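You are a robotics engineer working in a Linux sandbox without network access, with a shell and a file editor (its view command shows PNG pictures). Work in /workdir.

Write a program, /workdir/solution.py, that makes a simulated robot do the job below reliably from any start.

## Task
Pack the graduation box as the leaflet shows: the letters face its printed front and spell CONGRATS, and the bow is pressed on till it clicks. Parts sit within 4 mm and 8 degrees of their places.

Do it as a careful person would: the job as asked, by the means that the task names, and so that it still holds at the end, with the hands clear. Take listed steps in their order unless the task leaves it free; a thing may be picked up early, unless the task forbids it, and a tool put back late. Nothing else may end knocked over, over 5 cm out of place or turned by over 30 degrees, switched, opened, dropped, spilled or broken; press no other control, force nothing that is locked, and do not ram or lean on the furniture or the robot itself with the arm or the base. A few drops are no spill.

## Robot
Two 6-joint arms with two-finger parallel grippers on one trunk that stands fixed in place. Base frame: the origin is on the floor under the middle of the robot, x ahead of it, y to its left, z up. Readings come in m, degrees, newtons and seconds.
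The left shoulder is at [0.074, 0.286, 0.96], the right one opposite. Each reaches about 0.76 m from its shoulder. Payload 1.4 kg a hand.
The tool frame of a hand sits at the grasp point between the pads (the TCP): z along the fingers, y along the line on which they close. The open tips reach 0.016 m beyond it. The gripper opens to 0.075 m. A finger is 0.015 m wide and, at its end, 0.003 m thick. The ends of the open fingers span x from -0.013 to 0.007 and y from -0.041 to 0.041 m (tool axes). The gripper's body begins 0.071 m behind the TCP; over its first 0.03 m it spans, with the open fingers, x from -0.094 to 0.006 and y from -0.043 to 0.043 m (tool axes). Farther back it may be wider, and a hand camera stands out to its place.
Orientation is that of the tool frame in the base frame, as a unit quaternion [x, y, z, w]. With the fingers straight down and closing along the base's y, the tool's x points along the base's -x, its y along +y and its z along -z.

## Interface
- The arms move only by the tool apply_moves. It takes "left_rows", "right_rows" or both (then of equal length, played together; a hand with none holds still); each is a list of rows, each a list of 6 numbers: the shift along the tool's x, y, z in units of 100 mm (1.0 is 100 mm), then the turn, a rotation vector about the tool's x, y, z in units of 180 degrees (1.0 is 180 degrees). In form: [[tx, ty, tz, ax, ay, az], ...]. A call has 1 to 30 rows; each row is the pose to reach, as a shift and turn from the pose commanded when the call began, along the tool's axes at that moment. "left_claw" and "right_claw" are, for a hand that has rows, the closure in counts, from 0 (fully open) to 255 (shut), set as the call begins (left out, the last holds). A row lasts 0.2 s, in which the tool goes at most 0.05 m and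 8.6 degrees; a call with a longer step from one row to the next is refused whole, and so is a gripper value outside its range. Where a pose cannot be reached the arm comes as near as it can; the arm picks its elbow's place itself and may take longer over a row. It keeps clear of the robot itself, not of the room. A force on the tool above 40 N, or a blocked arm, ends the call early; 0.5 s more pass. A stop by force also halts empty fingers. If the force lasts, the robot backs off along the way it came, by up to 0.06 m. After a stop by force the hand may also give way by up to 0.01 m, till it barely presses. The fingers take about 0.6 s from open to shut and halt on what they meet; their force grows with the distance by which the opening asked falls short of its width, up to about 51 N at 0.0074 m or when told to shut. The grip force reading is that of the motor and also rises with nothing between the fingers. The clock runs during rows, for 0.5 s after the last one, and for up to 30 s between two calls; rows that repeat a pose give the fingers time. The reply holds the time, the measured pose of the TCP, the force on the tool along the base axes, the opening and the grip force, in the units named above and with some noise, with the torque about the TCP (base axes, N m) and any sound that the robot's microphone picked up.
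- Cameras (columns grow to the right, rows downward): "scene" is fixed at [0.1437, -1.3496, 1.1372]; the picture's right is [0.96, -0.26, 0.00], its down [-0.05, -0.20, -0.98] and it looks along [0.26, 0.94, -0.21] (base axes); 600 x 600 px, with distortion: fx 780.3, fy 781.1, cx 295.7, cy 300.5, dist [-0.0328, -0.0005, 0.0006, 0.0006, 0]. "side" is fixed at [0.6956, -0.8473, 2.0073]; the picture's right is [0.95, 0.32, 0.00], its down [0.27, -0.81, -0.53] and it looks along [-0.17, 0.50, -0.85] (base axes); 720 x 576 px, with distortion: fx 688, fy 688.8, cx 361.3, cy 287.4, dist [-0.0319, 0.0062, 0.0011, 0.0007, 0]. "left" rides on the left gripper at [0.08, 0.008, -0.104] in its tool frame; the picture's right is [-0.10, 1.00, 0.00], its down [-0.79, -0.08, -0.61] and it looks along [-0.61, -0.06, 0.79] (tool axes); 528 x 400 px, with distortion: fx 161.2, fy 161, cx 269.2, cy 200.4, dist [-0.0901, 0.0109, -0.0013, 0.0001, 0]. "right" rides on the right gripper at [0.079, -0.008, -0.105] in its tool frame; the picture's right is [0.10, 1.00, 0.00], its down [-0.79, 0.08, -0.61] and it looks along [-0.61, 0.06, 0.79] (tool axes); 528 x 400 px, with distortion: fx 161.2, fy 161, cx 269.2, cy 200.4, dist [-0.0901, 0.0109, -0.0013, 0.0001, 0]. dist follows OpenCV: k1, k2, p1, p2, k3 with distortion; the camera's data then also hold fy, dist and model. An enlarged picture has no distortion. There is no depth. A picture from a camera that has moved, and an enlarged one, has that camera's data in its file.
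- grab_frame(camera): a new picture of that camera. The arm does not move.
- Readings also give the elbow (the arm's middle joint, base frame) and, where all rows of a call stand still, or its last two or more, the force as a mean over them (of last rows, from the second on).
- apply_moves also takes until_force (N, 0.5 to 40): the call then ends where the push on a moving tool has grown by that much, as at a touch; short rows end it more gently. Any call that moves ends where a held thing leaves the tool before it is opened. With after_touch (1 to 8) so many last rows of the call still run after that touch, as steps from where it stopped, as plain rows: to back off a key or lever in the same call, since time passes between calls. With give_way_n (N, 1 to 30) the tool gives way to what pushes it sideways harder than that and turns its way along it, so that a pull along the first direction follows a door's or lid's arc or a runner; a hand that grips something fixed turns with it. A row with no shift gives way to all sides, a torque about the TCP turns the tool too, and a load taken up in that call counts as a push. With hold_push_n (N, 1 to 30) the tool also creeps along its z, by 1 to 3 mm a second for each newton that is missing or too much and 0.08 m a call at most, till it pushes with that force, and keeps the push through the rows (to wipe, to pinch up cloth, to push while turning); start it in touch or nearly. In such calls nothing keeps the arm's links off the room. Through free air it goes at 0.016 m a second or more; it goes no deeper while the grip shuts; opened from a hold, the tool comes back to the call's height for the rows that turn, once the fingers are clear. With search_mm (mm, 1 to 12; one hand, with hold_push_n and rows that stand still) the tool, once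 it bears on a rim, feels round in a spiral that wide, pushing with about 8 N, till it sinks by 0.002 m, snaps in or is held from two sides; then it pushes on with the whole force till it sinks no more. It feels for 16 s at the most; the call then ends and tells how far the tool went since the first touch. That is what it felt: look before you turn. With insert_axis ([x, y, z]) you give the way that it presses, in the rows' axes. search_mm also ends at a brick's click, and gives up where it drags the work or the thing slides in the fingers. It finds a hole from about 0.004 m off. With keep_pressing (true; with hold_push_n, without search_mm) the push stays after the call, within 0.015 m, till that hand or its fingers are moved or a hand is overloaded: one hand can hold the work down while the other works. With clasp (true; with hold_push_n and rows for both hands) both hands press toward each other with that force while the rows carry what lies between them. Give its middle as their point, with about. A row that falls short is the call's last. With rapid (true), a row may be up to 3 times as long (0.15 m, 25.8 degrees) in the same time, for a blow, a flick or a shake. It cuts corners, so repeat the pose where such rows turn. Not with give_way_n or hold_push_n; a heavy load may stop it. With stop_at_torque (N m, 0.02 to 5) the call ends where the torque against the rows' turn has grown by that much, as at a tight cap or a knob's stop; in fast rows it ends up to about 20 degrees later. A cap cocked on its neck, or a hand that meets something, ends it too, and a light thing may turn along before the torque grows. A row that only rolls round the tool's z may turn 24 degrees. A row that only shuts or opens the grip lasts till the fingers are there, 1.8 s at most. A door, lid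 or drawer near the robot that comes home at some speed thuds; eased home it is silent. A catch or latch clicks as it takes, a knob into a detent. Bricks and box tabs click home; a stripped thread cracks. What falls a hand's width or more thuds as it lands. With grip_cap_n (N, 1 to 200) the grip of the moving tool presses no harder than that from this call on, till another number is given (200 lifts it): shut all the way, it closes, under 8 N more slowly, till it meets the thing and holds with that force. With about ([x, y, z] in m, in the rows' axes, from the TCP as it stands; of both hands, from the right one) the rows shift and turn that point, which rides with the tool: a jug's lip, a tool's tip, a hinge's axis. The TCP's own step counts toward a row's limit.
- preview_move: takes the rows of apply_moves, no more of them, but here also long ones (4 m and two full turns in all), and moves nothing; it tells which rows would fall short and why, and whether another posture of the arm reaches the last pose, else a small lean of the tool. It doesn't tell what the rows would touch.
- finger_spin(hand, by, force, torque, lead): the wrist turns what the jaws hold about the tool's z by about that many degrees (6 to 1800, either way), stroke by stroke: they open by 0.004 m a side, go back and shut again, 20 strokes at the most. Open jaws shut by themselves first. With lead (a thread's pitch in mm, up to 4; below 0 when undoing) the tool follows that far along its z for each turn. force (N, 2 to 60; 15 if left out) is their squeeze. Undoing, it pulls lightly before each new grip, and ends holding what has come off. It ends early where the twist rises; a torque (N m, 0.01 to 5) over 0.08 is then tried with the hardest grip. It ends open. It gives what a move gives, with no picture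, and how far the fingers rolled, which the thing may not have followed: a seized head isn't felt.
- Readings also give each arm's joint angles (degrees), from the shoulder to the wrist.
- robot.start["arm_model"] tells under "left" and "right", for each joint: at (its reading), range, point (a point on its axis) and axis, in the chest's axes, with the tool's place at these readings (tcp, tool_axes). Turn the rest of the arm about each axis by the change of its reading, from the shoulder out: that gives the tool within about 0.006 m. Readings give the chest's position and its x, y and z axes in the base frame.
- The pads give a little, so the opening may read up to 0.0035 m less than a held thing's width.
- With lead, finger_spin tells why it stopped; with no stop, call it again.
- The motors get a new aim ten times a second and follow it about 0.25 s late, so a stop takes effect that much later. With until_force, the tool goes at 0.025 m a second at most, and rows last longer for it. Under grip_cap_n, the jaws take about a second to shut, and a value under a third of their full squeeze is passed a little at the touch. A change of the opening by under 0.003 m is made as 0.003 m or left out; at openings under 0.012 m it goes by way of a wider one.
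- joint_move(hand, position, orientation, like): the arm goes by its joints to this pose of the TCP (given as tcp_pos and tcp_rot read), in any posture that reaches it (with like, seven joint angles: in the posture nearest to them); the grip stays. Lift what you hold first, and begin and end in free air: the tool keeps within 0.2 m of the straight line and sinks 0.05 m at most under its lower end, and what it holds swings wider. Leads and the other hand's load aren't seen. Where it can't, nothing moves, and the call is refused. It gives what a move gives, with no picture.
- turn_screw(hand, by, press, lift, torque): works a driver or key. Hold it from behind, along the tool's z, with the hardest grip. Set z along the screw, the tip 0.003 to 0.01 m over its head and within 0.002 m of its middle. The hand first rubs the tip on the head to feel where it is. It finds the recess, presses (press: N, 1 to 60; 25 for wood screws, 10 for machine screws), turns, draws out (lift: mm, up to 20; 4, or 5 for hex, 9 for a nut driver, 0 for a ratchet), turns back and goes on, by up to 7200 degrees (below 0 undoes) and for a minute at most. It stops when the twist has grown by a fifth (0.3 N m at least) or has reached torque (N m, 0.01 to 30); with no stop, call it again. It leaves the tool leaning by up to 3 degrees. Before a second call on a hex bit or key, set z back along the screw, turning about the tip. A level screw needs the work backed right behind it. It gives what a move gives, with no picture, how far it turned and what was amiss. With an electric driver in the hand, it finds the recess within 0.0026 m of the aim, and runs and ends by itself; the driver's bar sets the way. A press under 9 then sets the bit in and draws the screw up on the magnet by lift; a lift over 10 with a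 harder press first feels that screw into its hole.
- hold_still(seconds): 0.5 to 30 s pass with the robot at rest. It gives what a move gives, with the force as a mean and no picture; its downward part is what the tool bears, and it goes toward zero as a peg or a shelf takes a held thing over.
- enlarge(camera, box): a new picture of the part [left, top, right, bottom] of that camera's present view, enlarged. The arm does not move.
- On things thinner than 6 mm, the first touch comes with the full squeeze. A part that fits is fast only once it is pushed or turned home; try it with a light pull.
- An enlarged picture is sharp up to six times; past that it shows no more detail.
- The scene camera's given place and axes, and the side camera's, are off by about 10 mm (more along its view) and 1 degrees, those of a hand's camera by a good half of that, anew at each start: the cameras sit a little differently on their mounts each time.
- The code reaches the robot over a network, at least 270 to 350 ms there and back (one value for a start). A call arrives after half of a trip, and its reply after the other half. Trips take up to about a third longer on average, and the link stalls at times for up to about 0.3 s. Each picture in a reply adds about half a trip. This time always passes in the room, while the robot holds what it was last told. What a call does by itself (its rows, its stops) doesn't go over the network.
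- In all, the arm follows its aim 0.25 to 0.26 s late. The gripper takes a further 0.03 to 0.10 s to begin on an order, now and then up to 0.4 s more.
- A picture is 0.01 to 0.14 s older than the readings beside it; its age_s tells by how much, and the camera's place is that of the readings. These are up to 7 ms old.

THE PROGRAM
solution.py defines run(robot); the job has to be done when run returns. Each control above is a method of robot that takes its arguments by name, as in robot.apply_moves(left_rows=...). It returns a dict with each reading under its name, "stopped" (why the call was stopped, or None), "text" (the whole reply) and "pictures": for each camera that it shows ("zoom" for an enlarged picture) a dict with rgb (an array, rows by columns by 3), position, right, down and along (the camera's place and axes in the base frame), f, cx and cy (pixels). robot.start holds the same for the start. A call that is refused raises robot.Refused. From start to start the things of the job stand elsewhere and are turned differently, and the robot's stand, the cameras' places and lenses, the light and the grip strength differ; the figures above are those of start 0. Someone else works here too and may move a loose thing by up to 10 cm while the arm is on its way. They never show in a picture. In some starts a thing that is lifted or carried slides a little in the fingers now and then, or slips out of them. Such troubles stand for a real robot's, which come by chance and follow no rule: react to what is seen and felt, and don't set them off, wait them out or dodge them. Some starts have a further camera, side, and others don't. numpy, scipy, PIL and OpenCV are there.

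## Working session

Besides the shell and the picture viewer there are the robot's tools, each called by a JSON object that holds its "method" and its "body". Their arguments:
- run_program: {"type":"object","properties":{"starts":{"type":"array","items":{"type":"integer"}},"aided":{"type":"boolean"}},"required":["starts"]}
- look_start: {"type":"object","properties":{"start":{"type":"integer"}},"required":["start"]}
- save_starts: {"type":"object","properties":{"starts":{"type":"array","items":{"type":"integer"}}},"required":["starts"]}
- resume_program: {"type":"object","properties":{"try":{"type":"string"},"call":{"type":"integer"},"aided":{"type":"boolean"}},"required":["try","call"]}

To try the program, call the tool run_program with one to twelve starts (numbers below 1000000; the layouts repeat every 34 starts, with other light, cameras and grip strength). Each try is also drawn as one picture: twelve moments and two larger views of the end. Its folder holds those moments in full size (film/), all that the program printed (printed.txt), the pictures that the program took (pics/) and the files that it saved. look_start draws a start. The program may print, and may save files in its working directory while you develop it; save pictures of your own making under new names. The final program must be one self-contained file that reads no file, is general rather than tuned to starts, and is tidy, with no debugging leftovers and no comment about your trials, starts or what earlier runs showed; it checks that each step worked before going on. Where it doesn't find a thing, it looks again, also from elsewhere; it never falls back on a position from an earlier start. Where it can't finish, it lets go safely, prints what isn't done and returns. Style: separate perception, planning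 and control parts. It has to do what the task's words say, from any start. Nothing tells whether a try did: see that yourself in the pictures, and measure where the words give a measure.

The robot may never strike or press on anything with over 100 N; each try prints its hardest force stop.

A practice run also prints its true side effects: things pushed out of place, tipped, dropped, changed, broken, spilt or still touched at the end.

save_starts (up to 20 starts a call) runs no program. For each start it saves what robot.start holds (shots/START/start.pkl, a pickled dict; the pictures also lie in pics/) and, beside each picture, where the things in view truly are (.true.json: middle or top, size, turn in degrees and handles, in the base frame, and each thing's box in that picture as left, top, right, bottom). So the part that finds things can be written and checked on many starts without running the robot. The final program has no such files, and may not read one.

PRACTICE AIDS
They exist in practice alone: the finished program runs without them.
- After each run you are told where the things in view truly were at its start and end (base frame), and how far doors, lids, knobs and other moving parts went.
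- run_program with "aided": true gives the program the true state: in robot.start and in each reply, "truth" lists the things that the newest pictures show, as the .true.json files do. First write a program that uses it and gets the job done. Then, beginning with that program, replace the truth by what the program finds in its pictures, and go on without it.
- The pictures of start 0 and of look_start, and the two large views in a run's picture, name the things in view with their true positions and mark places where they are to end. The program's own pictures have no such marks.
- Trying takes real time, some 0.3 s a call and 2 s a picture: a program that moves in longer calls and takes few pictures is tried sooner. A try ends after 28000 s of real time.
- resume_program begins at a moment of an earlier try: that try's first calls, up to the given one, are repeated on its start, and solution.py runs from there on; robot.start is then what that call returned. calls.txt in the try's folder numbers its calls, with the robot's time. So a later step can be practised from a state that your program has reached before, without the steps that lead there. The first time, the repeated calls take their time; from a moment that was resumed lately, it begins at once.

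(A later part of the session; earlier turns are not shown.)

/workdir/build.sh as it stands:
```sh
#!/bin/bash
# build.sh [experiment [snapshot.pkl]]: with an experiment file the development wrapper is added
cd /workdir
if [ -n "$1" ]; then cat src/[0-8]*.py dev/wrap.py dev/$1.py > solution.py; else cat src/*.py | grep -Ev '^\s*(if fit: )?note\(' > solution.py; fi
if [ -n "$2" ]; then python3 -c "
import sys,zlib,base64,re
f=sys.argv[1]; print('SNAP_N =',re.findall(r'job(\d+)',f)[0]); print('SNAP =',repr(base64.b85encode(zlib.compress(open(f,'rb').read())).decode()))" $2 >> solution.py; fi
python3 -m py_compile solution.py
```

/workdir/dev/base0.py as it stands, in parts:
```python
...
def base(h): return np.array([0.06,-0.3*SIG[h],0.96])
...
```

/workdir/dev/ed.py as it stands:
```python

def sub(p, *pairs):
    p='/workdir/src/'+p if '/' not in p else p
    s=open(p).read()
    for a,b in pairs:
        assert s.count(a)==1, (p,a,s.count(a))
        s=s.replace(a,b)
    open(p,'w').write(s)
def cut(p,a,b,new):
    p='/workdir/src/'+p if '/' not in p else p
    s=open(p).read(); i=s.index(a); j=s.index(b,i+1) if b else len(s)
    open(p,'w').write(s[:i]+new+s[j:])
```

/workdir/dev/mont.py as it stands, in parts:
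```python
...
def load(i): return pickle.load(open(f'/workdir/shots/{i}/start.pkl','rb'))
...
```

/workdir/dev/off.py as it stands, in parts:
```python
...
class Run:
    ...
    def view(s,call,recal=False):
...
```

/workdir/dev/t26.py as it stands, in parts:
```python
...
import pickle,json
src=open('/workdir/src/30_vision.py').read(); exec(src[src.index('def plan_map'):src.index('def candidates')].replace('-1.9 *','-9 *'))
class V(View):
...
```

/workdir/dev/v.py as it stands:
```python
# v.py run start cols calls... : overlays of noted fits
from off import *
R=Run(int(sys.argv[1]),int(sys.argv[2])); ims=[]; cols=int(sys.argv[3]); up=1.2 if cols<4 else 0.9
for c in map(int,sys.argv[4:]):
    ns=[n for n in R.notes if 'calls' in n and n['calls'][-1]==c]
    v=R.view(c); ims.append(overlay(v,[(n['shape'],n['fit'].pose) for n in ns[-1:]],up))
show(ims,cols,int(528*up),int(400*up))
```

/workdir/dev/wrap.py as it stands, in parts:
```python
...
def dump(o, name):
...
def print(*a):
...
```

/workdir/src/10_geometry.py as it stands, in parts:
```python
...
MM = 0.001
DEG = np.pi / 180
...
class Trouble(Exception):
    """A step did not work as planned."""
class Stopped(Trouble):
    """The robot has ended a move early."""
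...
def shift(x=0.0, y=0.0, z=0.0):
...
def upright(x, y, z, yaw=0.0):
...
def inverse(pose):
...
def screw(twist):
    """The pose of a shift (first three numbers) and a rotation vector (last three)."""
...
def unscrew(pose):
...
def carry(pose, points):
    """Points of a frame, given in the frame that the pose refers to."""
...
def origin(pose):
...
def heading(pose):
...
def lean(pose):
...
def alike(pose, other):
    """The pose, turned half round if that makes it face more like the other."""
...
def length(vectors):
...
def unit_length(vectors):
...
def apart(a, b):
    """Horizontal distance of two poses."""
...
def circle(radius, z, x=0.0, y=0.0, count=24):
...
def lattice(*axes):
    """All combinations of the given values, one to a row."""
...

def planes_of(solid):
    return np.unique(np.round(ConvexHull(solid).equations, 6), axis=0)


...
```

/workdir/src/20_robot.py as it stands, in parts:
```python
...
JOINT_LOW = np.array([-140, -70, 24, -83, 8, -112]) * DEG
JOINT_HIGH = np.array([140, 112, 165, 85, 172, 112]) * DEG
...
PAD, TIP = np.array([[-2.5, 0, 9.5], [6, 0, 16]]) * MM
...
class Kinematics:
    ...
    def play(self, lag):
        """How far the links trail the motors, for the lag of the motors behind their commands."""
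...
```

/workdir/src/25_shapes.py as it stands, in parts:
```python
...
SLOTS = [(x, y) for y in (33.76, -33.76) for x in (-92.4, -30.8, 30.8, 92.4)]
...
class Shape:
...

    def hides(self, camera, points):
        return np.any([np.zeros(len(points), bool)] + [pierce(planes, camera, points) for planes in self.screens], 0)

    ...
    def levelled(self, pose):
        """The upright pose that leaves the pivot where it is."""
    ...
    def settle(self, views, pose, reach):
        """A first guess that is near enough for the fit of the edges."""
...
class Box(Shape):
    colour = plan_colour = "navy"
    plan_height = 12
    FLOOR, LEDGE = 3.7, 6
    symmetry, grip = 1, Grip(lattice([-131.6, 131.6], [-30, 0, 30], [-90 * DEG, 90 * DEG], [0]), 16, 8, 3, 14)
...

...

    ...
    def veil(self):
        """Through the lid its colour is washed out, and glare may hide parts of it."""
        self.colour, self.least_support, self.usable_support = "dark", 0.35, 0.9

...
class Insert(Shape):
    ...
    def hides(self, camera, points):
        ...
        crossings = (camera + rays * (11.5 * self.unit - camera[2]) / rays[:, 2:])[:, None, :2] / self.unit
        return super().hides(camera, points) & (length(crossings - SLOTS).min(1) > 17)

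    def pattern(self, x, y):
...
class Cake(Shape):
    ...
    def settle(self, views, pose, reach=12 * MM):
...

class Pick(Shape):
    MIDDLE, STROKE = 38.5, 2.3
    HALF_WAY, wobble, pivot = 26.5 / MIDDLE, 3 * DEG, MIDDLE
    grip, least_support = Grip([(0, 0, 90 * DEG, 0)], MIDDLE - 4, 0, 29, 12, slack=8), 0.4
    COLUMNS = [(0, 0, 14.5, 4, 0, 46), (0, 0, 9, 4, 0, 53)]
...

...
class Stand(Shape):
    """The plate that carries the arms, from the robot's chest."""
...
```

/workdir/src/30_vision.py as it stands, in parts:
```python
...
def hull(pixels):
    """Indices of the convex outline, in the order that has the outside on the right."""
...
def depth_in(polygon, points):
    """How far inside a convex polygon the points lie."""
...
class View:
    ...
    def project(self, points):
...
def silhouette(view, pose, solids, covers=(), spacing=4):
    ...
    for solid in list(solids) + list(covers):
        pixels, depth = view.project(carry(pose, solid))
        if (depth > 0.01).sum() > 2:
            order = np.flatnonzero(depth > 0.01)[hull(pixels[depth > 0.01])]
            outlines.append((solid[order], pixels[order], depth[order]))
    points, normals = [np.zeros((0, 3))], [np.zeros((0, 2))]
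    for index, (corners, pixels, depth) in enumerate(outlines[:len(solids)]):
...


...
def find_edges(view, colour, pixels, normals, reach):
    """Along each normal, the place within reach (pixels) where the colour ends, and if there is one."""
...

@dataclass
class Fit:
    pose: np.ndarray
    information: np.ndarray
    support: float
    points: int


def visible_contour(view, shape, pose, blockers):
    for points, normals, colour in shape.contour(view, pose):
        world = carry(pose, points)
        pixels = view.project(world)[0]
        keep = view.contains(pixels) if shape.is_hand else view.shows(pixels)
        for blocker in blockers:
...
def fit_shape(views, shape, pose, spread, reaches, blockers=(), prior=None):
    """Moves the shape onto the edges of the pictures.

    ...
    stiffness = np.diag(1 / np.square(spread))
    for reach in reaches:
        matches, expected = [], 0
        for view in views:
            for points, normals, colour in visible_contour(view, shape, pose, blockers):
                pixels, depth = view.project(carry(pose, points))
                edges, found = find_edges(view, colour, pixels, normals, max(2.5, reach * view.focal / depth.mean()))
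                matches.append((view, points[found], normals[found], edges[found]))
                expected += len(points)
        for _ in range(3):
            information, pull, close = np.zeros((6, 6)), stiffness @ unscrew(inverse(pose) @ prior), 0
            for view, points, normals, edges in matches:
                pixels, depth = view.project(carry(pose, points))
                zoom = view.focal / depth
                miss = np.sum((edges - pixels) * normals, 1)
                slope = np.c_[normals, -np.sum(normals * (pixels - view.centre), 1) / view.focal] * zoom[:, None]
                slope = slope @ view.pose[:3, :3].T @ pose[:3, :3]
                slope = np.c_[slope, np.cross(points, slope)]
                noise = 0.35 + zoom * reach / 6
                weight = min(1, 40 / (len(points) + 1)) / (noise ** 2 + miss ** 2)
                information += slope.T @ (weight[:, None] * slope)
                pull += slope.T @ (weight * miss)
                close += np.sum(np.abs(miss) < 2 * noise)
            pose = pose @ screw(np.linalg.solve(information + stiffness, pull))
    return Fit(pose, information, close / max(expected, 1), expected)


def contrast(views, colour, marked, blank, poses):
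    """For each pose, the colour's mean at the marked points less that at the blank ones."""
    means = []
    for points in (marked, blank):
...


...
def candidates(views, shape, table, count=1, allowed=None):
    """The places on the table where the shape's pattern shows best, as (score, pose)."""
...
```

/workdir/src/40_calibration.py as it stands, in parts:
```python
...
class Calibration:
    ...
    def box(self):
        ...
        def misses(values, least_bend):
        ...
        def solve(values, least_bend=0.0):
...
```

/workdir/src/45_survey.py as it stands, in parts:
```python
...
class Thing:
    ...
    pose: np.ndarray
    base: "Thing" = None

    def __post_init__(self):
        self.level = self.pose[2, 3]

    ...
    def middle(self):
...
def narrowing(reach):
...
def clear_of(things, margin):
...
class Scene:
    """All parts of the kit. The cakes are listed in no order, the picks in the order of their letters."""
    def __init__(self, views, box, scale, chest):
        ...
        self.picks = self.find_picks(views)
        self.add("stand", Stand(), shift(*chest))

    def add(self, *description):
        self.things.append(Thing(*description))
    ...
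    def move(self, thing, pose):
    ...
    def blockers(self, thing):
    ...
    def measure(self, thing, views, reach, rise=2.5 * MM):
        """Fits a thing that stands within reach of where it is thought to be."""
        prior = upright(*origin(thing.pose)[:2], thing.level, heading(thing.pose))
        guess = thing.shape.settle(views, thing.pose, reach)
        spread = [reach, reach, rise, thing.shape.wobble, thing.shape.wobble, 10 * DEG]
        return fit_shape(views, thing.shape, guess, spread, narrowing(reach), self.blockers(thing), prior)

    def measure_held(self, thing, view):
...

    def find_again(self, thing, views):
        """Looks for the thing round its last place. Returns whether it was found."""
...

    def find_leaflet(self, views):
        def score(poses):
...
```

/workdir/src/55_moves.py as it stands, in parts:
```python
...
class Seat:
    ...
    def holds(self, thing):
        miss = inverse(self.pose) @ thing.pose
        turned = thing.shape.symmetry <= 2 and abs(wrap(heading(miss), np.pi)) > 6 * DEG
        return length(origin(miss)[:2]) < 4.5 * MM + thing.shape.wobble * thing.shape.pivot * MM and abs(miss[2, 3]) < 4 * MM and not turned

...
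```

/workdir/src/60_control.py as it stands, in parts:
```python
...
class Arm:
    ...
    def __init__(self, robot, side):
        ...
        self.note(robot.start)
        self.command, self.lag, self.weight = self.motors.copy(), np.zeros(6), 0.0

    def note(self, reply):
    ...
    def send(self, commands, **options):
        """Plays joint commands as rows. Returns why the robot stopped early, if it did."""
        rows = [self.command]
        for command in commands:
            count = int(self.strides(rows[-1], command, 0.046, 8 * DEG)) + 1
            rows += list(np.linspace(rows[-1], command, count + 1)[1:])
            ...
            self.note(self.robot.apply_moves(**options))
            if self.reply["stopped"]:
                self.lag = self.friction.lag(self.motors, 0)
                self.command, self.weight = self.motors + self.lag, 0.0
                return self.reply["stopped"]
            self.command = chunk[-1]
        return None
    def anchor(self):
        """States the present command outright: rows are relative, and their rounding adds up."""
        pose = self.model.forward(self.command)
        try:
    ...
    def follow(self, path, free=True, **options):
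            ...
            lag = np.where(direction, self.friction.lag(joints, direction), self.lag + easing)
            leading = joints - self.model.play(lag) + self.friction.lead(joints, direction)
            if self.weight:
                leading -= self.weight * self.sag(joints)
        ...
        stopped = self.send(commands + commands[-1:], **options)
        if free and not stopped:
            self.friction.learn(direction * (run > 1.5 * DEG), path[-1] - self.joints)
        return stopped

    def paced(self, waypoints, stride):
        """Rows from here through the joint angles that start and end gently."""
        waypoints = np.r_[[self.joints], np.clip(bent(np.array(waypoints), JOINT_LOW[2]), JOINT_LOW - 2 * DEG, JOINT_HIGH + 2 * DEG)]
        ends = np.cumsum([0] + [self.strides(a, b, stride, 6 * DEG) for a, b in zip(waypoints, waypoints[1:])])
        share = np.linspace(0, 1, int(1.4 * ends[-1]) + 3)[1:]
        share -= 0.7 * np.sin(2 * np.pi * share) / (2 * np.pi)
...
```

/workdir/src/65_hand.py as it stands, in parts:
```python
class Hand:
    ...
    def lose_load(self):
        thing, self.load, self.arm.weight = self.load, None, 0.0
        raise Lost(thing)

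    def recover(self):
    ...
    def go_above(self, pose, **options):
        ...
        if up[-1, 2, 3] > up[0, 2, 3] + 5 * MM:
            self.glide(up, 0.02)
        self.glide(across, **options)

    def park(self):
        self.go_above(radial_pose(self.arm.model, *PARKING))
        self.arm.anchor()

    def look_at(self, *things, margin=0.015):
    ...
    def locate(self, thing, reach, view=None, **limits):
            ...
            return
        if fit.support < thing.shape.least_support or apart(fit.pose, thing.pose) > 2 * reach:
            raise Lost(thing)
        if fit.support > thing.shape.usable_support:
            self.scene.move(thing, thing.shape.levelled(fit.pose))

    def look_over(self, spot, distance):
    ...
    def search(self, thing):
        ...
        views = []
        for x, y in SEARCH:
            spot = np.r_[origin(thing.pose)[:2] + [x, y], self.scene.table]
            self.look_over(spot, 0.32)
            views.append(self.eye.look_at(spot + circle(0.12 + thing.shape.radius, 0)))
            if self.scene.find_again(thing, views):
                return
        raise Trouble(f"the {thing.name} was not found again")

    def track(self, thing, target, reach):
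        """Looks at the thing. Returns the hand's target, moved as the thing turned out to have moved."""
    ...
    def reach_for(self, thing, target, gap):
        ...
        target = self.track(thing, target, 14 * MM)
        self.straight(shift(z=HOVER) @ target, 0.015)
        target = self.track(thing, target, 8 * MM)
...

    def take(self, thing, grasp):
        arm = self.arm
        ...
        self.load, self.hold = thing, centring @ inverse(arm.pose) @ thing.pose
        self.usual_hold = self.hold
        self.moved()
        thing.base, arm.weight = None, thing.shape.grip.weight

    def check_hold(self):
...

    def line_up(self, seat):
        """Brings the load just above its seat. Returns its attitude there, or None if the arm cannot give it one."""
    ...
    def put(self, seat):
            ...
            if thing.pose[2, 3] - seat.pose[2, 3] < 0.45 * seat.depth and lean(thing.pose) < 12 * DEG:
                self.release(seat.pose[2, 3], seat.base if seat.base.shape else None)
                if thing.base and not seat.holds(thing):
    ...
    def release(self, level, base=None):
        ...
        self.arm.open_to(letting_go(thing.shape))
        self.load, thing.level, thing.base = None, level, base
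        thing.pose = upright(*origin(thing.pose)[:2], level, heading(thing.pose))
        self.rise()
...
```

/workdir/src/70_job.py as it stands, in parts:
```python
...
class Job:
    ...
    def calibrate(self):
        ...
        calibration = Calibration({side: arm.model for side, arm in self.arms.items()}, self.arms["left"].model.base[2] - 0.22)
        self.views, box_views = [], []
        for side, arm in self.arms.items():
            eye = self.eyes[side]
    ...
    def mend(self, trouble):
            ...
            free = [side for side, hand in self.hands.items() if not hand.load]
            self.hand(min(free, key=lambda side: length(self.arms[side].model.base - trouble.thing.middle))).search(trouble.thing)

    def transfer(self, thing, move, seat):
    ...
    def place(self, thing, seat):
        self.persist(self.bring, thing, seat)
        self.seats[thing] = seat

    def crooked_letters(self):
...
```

```bash
cd /workdir && grep again runs/043_start6/out.txt | head -8 | cut -c1-125; cd dev; python3 v.py 43 6 3 343 347 $(grep again ../runs/043_start6/out.txt | head -1 | cut -c2-4)
```

```text
[352] again   box        sup 0.43 n 119 d   8.5   8.3  -0.0 |   0.0   0.0   0.2 | truth  -1.5  -1.7   2.9 yaw -89.8
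[352] again   box        sup 0.37 n 157 d  10.5  -9.2   0.1 |  -0.0   0.0   0.2 | truth  -5.5  22.8   3.0 yaw -89.8
[352] again   box        sup 0.15 n 151 d  -5.6  -4.1  -0.0 |   0.0   0.0   0.2 | truth  20.4  24.9   2.8 yaw -89.8
[352] again   box        sup 0.22 n 117 d   9.5  -2.3   6.5 |   0.0   0.2  -2.8 | truth  56.5 -21.3   9.4 yaw 0.2
[352] again   box        sup 0.28 n 119 d  10.3  -3.8   0.1 |   0.1   0.0   0.3 | truth -14.7  79.2   3.0 yaw -89.7
[354] again   box        sup 0.19 n 255 d  10.9  -5.6  -0.3 |   0.1   0.1   0.2 | truth  -5.1  20.4   2.6 yaw -89.8
[354] again   box        sup 0.10 n 188 d  11.8  -6.2   0.1 |  -0.0  -0.0  -0.2 | truth   1.8 -22.2   3.0 yaw 89.8
[354] again   box        sup 0.00 n  66 d   0.0   0.0   0.0 |   0.0   0.0   0.0 | truth 539.0  32.0   2.9 yaw -6.0
```

View /workdir/dev/g.png

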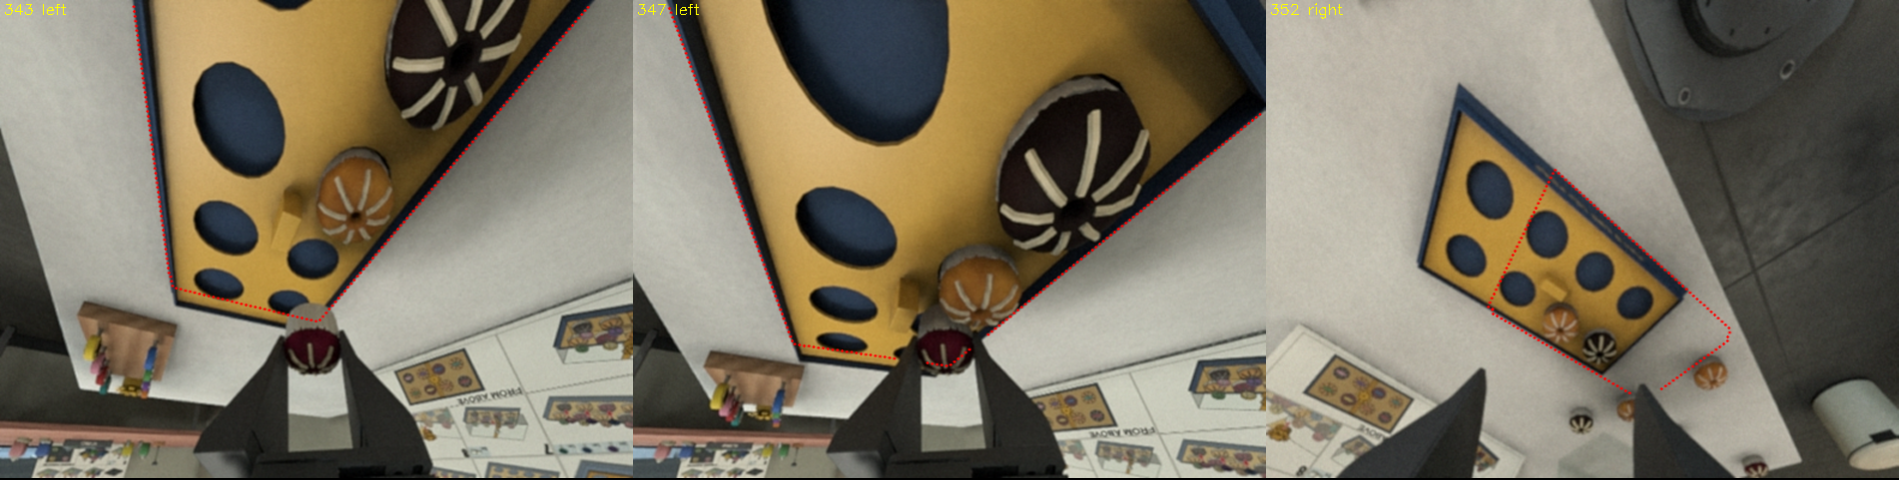

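```bash
cd /workdir/dev; python3 - <<'E'
import pickle,glob
s=pickle.load(open(sorted(glob.glob('/workdir/shots/*/start.pkl'))[0],'rb'))
m=s['arm_model']['left']
print([j['range'] for j in m['joints']] if 'joints' in m else m.keys())
E
python3 - <<'E'
from ed import *
sub('60_control.py',
('''        rows = [self.command]
        for command in commands:
''','''        rows = [self.command]
        for command in np.clip(commands, JOINT_LOW - 2 * DEG, JOINT_HIGH + 2 * DEG):
'''),
('''            if self.reply["stopped"]:
                self.lag = self.friction.lag(self.motors, 0)
                self.command, self.weight = self.motors + self.lag, 0.0
                return self.reply["stopped"]
''','''            short = next((key for key in self.reply if "out of reach" in key), None)
            if self.reply["stopped"] or short:
                self.lag = self.friction.lag(self.motors, 0)
                self.command = self.motors + self.lag
                if short:
                    self.anchor()
                return self.reply["stopped"] or short
'''),
('''        """States the present command outright: rows are relative, and their rounding adds up."""
''','''        """States the present command outright: rows are relative, and a stop of either arm resets the commands."""
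        self.trim = np.zeros(6)
'''),
('''        self.command, self.lag, self.weight = self.motors.copy(), np.zeros(6), 0.0
''','''        self.command, self.lag, self.trim, self.weight = self.motors.copy(), np.zeros(6), np.zeros(6), 0.0
'''),
('''            leading = joints - self.model.play(lag) + self.friction.lead(joints, direction)
''','''            leading = joints - self.model.play(lag) + self.friction.lead(joints, direction) + self.trim
'''),
('''        if free and not stopped:
            self.friction.learn(direction * (run > 1.5 * DEG), path[-1] - self.joints)
        return stopped
''','''        if free and not stopped:
            self.miss = path[-1] - self.joints
            self.friction.learn(direction * (run > 1.5 * DEG), self.miss)
        return stopped

    def aim_off(self):
        """Allows for the last free move's miss, till the arm travels on."""
        self.trim = np.clip(self.trim + 0.7 * self.miss, -2 * DEG, 2 * DEG)
'''))
sub('65_hand.py',
('''            self.glide(up, 0.02)
        self.glide(across, **options)
''','''            self.glide(up, 0.02)
        self.moved(self.arm.anchor())
        self.glide(across, **options)
'''),
('''        self.go_above(radial_pose(self.arm.model, *PARKING))
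        self.arm.anchor()
''','''        self.go_above(radial_pose(self.arm.model, *PARKING))
'''))
sub('30_vision.py',
('''        pixels, depth = view.project(carry(pose, solid))
        if (depth > 0.01).sum() > 2:
            order = np.flatnonzero(depth > 0.01)[hull(pixels[depth > 0.01])]
            outlines.append((solid[order], pixels[order], depth[order]))
''','''        solid = cut(solid, carry(inverse(view.pose) @ pose, solid)[:, 2] - 0.006)
        if len(solid) > 2:
            pixels, depth = view.project(carry(pose, solid))
            order = hull(pixels)
            outlines.append((solid[order], pixels[order], depth[order]))
'''))
sub('10_geometry.py',
('''def planes_of(solid):''','''def cut(solid, heights):
    """The part of a convex solid that lies above a plane, given the heights of its corners over that plane."""
    above, below = lattice(np.flatnonzero(heights > 0), np.flatnonzero(heights <= 0)).T
    shares = heights[above] / (heights[above] - heights[below])
    return np.r_[solid[heights > 0], solid[above] + shares[:, None] * (solid[below] - solid[above])]


def planes_of(solid):'''))
E
```

```text
dict_keys(['at', 'range', 'point', 'axis', 'slides', 'tcp', 'tool_axes'])
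```

```bash
cd /workdir/dev; python3 - <<'E'
import pickle,glob
s=pickle.load(open(sorted(glob.glob('/workdir/shots/*/start.pkl'))[0],'rb'))
print(s['arm_model']['left']['range'])
from ed import *
sub('10_geometry.py',('def cut(solid','def part_above(solid'))
sub('30_vision.py',('solid = cut(solid','solid = part_above(solid'))
sub('60_control.py',
('''                self.command = self.motors + self.lag
''','''                self.command, self.weight = self.motors + self.lag, max(self.weight, 0.0)
'''),
('''        self.command, self.lag, self.trim, self.weight = self.motors.copy(), np.zeros(6), np.zeros(6), 0.0
''','''        self.command, self.weight = self.motors.copy(), 0.0
        self.lag, self.miss, self.trim = np.zeros((3, 6))
'''))
cut('30_vision.py','''    for reach in reaches:
        matches, expected''','def contrast(','''    for reach in reaches:
        matches = []
        for view in views:
            for points, normals, colour in visible_contour(view, shape, pose, blockers):
                pixels, depth = view.project(carry(pose, points))
                edges, found = find_edges(view, colour, pixels, normals, max(2.5, reach * view.focal / depth.mean()))
                matches.append((view, points, normals, edges, found))
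        for _ in range(3):
            information, pull = np.zeros((6, 6)), stiffness @ unscrew(inverse(pose) @ prior)
            outward, close = np.zeros((0, 3)), np.zeros(0, bool)
            for view, points, normals, edges, found in matches:
                pixels, depth = view.project(carry(pose, points))
                zoom = view.focal / depth
                miss = np.sum((edges - pixels) * normals, 1)
                slope = np.c_[normals, -np.sum(normals * (pixels - view.centre), 1) / view.focal] * zoom[:, None]
                slope = slope @ view.pose[:3, :3].T @ pose[:3, :3]
                noise = 0.35 + zoom * reach / 6
                outward, close = np.r_[outward, slope], np.r_[close, found & (np.abs(miss) < 2 * noise)]
                slope = np.c_[slope, np.cross(points, slope)]
                weight = found * min(1, 40 / (found.sum() + 1)) / (noise ** 2 + miss ** 2)
                information += slope.T @ (weight[:, None] * slope)
                pull += slope.T @ (weight * miss)
            pose = pose @ screw(np.linalg.solve(information + stiffness, pull))
    ends = np.abs(outward[:, 0]) > np.abs(outward[:, 1])
    weakest = min((close[part].sum() + 2) / (part.sum() + 2) for part in (ends, ~ends))
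    return Fit(pose, information, close.sum() / max(len(close), 1), weakest, len(close))


''')
sub('30_vision.py',('''@dataclass
class Fit:
    pose: np.ndarray
    information: np.ndarray
    support: float
''','''@dataclass
class Fit:
    """A pose, the share of the contour's points that lie on edges, and that share for its ends or its sides alone."""

    pose: np.ndarray
    information: np.ndarray
    support: float
    weakest: float
'''))
E
cat > t64.py <<'E'
# support / weakest for true locates and displaced priors
from off import *
from multiprocessing import Pool
def work(a):
    n,st=a; R=Run(n,st); rng=np.random.default_rng(st); out=[]
    for x in R.notes:
        if x['kind']!='locate': continue
        if type(x['shape']).__name__ in('Cake','Pick') and rng.random()<0.6: continue
        v=R.view(x['calls'][0]); sh=x['shape']; bl=[Thing('',s,p) for s,p in x['blockers']]
        if isinstance(sh,Box) and x['calls'][0]<R.log[-1][0]-70: sh=Box(sh.unit/MM)
        sc=Scene.__new__(Scene)
        for k in range(3):
            p=x['before']
            if k:
                a=rng.uniform(0,7) if k==1 else rng.integers(4)*np.pi/2+rng.normal()*0.1; p=p@shift(*rng.uniform(.03,.1)*np.array([np.cos(a),np.sin(a)]))
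            t=Thing('',sh,p); sc.things=bl+[t]; f=sc.measure(t,[v],10*MM)
            e=length((carry(f.pose,[0,0,sh.height/2])-x['truth']['centre'])[:2])/MM if x['truth'] else 0
            out.append((type(sh).__name__,k,f.support,f.weakest,f.points,apart(f.pose,p)/MM,e,n,st,x['calls'][0],apart(f.pose,x['before'])/MM))
    return out
if __name__=='__main__':
    A=sum(Pool(4).map(work,[(43,s) for s in (1,4,5,6,8,9,15)]+[(38,0)]),[])
    import pickle; pickle.dump(A,open('t64.pkl','wb'))
    np.set_printoptions(precision=2)
    for nm in sorted({a[0] for a in A}):
        T=np.array([a[2:4] for a in A if a[0]==nm and a[1]==0 and a[6]<12 and a[4]>=30]); F=np.array([a[2:4] for a in A if a[0]==nm and a[1] and a[4]>=30 and a[5]<20 and a[10]>15])
        print(nm,len(T),'true sup',np.percentile(T[:,0],[0,2,10,50]),'weak',np.percentile(T[:,1],[0,2,10,50]),len(F),'false sup',np.percentile(F[:,0],[50,90,98,100]),'weak',np.percentile(F[:,1],[50,90,98,100]))
E
nproc; time python3 t64.py
```

```text
[[-148.0, 173.0], [-88.0, 118.0], [0.0, 0.0], [2.0, 175.0], [-88.0, 88.0], [2.0, 178.0], [-118.0, 118.0]]
2
Bow 41 true sup [0.   0.56 0.76 0.98] weak [0.02 0.51 0.69 0.97] 61 false sup [0.08 0.16 0.34 0.34] weak [0.08 0.14 0.23 0.35]
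Box 198 true sup [0.4  0.42 0.84 0.97] weak [0.03 0.06 0.74 0.95] 318 false sup [0.31 0.71 0.85 1.  ] weak [0.05 0.2  0.42 1.  ]
Cake 98 true sup [0.54 0.56 0.6  0.73] weak [0.48 0.51 0.56 0.69] 126 false sup [0.07 0.13 0.2  0.55] weak [0.06 0.13 0.18 0.55]
Insert 104 true sup [0.48 0.51 0.69 0.93] weak [0.38 0.46 0.61 0.87] 135 false sup [0.33 0.59 0.77 0.79] weak [0.18 0.34 0.47 0.61]
Lid 16 true sup [0.8  0.8  0.82 0.9 ] weak [0.33 0.35 0.43 0.76] 24 false sup [0.12 0.33 0.44 0.51] weak [0.1  0.27 0.31 0.33]
Pick 59 true sup [0.83 0.85 0.91 0.99] weak [0.65 0.74 0.85 0.99] 62 false sup [0.01 0.14 0.28 0.52] weak [0.06 0.13 0.31 0.33]
real	0m35.750s
user	1m2.777s
sys	0m0.479s
```

```bash
cd /workdir/dev; python3 - <<'E'
import pickle
A=pickle.load(open('t64.pkl','rb'))
for nm,k in (('Box',9),('Insert',4),('Lid',3)):
  print(nm,[(a[8],a[9],round(float(a[2]),2),round(float(a[3]),2)) for a in sorted([a for a in A if a[0]==nm and a[1]==0 and a[6]<12 and a[4]>=30],key=lambda a:a[3])[:k]])
print('false box',[(a[8],a[9],round(float(a[2]),2),round(float(a[3]),2),a[4]) for a in sorted([a for a in A if a[0]=='Box' and a[1] and a[4]>=30 and a[5]<20 and a[10]>15],key=lambda a:-a[3])[:9]])
E
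python3 v.py 43 9 4 293 320 363 185
```

```text
Box [(9, 320, 0.42, 0.03), (9, 363, 0.51, 0.03), (9, 540, 0.5, 0.03), (9, 293, 0.44, 0.03), (4, 776, 0.4, 0.07), (4, 781, 0.42, 0.07), (4, 786, 0.42, 0.07), (6, 343, 0.84, 0.08), (4, 772, 0.4, 0.18)]
Insert [(8, 242, 0.52, 0.38), (15, 267, 0.5, 0.44), (9, 605, 0.52, 0.46), (15, 234, 0.48, 0.46)]
Lid [(0, 685, 0.84, 0.33), (4, 760, 0.92, 0.4), (4, 817, 0.82, 0.45)]
false box [(9, 315, 1.0, 1.0, 140), (9, 530, 1.0, 1.0, 58), (9, 530, 0.89, 0.77, 148), (9, 337, 0.6, 0.54, 67), (1, 272, 0.68, 0.53, 182), (0, 320, 0.9, 0.5, 80), (1, 277, 0.6, 0.43, 119), (1, 308, 0.82, 0.42, 126), (4, 230, 0.63, 0.41, 153)]
```

View /workdir/dev/g.png

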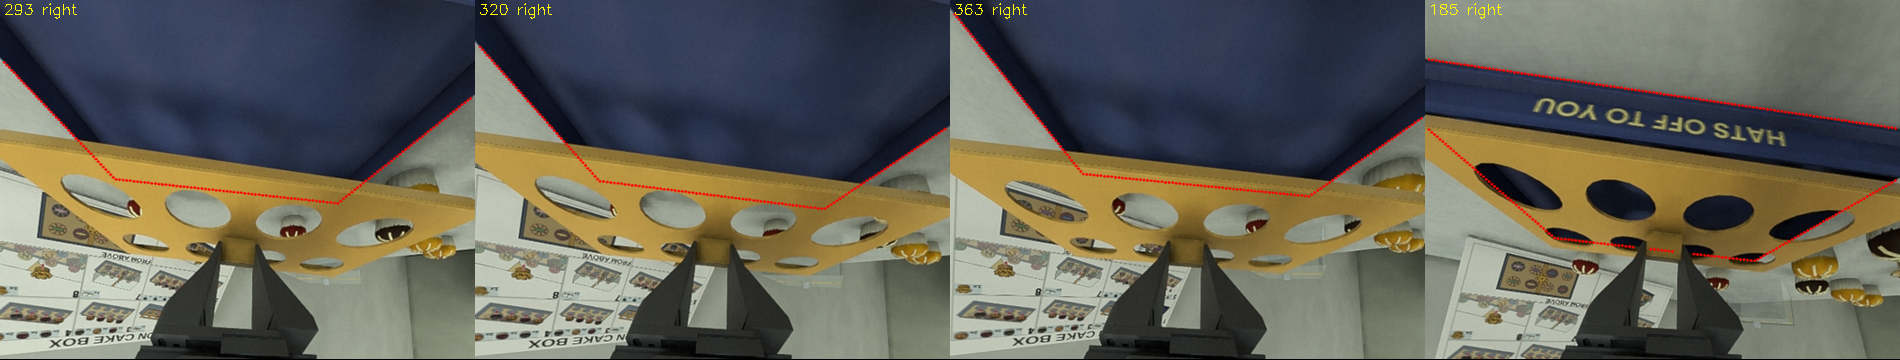

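```bash
cd /workdir/dev; python3 - <<'E'
from ed import *
sub('25_shapes.py',
('''        return super().hides(camera, points) & (length(crossings - SLOTS).min(1) > 17)
''','''        through_hole = (length(crossings - SLOTS).min(1) < 17) & (unit_length(rays)[:, 2] < -0.3)
        return super().hides(camera, points) & ~through_hole
'''),
('''    plan_height = 12
    FLOOR, LEDGE''','''    plan_height, least_support = 12, 0.62
    FLOOR, LEDGE'''),
('''"dark", 0.35, 0.9''','''"dark", 0.2, 0.9'''),
('''29, 12, slack=8), 0.4''','''29, 12, slack=8), 0.5'''))
sub('30_vision.py',('''    points: int

''','''    points: int

    @property
    def trust(self):
        """A long thing that has been shifted lengthways still fits well at its sides."""
        return min(self.support, self.weakest + 0.2)

'''))
sub('65_hand.py',
('''        if fit.support < thing.shape.least_support or apart''','''        is_grazing = view.pose[2, 3] < thing.middle[2] + 0.06
        if fit.trust < thing.shape.least_support * (0.55 if is_grazing else 1) or apart'''),
('''        self.moved(self.arm.anchor())
''','''        self.arm.anchor()
'''))
cut('65_hand.py','''        self.straight(shift(z=HOVER) @ target, 0.015)''','''    def take(''','''        for _ in range(3):
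            self.straight(shift(z=HOVER) @ target, 0.015)
            target = self.track(thing, target, 8 * MM)
            self.straight(shift(z=0.4 * HOVER) @ target)
            self.straight(target)
            note("down", thing, target, self.arm)
            self.arm.rest()
            target = self.track(thing, target, 6 * MM)
            if length(carry(self.arm.pose, PAD) - carry(target, PAD)) < 6.5 * MM:
                return target
            self.arm.aim_off()
        raise Stopped(f"the hand did not get to the {thing.name}")

''')
sub('65_hand.py',
('''                self.usual_hold = self.hold
        self.moved()
''','''                self.usual_hold = self.hold
        self.moved()
        return view
'''))
cut('65_hand.py','''    def line_up(''','''                self.release(seat.pose''','''    def misses(self, goal):
        """How far the load's foot is from where it should be; for a snug one, all round its rim."""
        rim = self.load.shape.footprint * self.load.shape.snug
        return carry(self.load.pose, rim) - carry(goal, rim)

    def line_up(self, seat):
        """Brings the load just above its seat. Returns its attitude there, or None if the arm cannot give it one."""
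        thing, attitude, over = self.load, None, shift(z=seat.depth + 6 * MM)
        for attempt, tolerance in enumerate(np.array([0, 2.2, 2.2, 2.6, 3, 4]) * MM):
            if attempt < 2:
                attitude = self.planner.attitude(self.arm.side, thing, self.hold, seat.pose)
                if attitude is None:
                    return None
            target = over @ seat.pose @ attitude @ inverse(self.hold)
            if attempt == 0:
                self.go_above(shift(z=0.02) @ target)
            else:
                if attempt > 1:
                    self.arm.aim_off()
                    self.straight(shift(z=0.02) @ target)
                self.straight(target)
                note("hover", thing, target, self.arm)
                self.arm.rest()
            self.check_hold()
            if seat.base.shape:
                self.locate(seat.base, 6 * MM if attempt else 14 * MM)
            miss = self.misses(over @ seat.pose @ attitude)
            note("miss", thing, miss, None)
            if length(miss[:, :2]).max() < tolerance * (1 if seat.base.shape else 5):
                return attitude
        return None

    def put(self, seat):
        """Sets the load into its seat. Returns whether it went in."""
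        thing = self.load
        for _ in range(3):
            attitude = self.line_up(seat)
            if attitude is None:
                break
            self.straight(seat.pose @ attitude @ inverse(self.hold), free=False)
            note("seated", thing, seat.pose @ attitude @ inverse(self.hold), self.arm)
            self.arm.rest()
            view = self.check_hold()
            if seat.base.shape and seat.base is not self.scene.box:
                self.locate(seat.base, 6 * MM, view)
            miss = self.misses(seat.pose @ attitude)
            note("miss", thing, miss, None)
            if miss[:, 2].max() < 0.45 * seat.depth and length(miss[0, :2]) < 8 * MM and lean(thing.pose) < 12 * DEG:
''')
E
grep -n "on_table" ../src/55_moves.py; cd .. && ./build.sh x7
```

```text
68:    def on_table(cls, pose):
```

```bash
cd /workdir/dev; python3 - <<'E'
from ed import *
sub('45_survey.py',
('''    base: "Thing" = None

''','''    base: "Thing" = None
    is_askew: bool = False

'''),
('''    def hides(self, camera, points):
        return self.shape''','''    @property
    def bottom(self):
        """The lowest thing of the stack that it belongs to."""
        return self.base.bottom if self.base else self

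    def hides(self, camera, points):
        return self.shape'''),
('''        prior = upright(*origin(thing.pose)[:2], thing.level, heading(thing.pose))
        guess = thing.shape.settle(views, thing.pose, reach)
        spread = [reach, reach, rise, thing.shape.wobble, thing.shape.wobble, 10 * DEG]
        return fit_shape(views, thing.shape, guess, spread, narrowing(reach), self.blockers(thing), prior)
''','''        prior, wobble = upright(*origin(thing.pose)[:2], thing.level, heading(thing.pose)), thing.shape.wobble
        if thing.is_askew:
            prior, wobble, rise = thing.pose, 10 * DEG, reach
        guess = thing.shape.settle(views, thing.pose, reach)
        spread = [reach, reach, rise, wobble, wobble, 10 * DEG]
        return fit_shape(views, thing.shape, guess, spread, narrowing(reach), self.blockers(thing), prior)

    def accept(self, thing, fit):
        self.move(thing, fit.pose if thing.is_askew else thing.shape.levelled(fit.pose))
'''))
cut('45_survey.py','    def find_again(','    def find_leaflet','''    def landmark(self, thing):
        """The part by which the thing's stack is found best."""
        return self.lid if self.lid.bottom is thing.bottom else thing.bottom

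    def move_stack(self, thing, pose):
        self.move(thing.bottom, pose @ inverse(thing.pose) @ thing.bottom.pose)

    def guesses(self, thing, view):
        """Where a lost thing may be."""
        others = [other for other in self.others(thing.bottom) if not other.base and other.pose[2, 3] < self.table + 0.01]
        clear = clear_of(others, -1 if thing.shape.snug else 0.012)
        found = candidates([view], thing.shape, thing.level, 3, lambda spots: clear(spots) & (depth_in(self.outline, spots) > 0))
        return [alike(pose, thing.pose) for score, pose in found if score > 0.2]

    def confirm(self, thing, pose, view):
        """Whether the thing is at about that pose, which is then noted."""
        last, rim = thing.pose, carry(pose, thing.shape.footprint)
        thing.is_askew = thing.shape.snug and not thing.base and not clear_of(self.others(thing), 0)(rim).all()
        self.move_stack(thing, pose)
        fit = self.measure(thing, [view], 14 * MM)
        note("again", thing, [view], fit)
        if fit.points < 30 or fit.trust < thing.shape.least_support:
            self.move_stack(thing, last)
            return False
        self.move_stack(thing, thing.shape.levelled(fit.pose))
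        self.accept(thing, fit)
        return True

''')
sub('45_survey.py',('''        self.add("stand", Stand(), shift(*chest))
''','''        self.add("stand", Stand(), shift(*chest))
        self.box.shape.plan_colour, self.rack.shape = "not table", BareRack(scale)
'''))
sub('25_shapes.py',('''class Pick(Shape):''','''class BareRack(Rack):
    """The rack as it is known when picks are missing from it."""

    colour = plan_colour = "not table"
    plan_height = 12

    def pattern(self, x, y):
        edge = np.maximum(np.abs(x) - 102, np.abs(y) - 43)
        return (edge > -14) & (edge < -2), (edge > 14) & (edge < 26)


class Pick(Shape):'''))
sub('65_hand.py',
('''            self.scene.move(thing, thing.shape.levelled(fit.pose))
''','''            self.scene.accept(thing, fit)
'''),
('''        self.load, thing.level, thing.base = None, level, base
''','''        self.load, thing.level, thing.base, thing.is_askew = None, level, base, False
'''),
('''        thing, self.load, self.arm.weight = self.load, None, 0.0
''','''        thing, self.load, self.arm.weight = self.load, None, 0.0
        thing.pose, thing.level = upright(*origin(thing.pose)[:2], self.scene.table, heading(thing.pose)), self.scene.table
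'''))
cut('65_hand.py','        views = []\n        for x, y in SEARCH','    def track(','''        for x, y in SEARCH:
            spot = np.r_[origin(thing.pose)[:2] + [x, y], self.scene.table]
            self.look_over(spot, 0.32)
            for pose in self.scene.guesses(thing, self.eye.look_at(spot + circle(0.12 + thing.shape.radius, 0))):
                if self.scene.confirm(thing, pose, self.look_at(replace(thing, pose=pose), margin=0.025)):
                    return
        raise Trouble(f"the {thing.name} was not found again")

''')
sub('70_job.py',('''trouble.thing.middle))).search(trouble.thing)
''','''trouble.thing.middle))).search(self.scene.landmark(trouble.thing))
'''),
('''        self.seats[thing] = seat
''','''        self.seats[thing], thing.base = seat, seat.base
'''))
sub('55_moves.py',('''> 6 * DEG
        return length''','''> 6 * DEG or lean(miss) > 2.5 * DEG
        return length'''))
E
cd .. && ./build.sh x7
```

```text
(no output)
```

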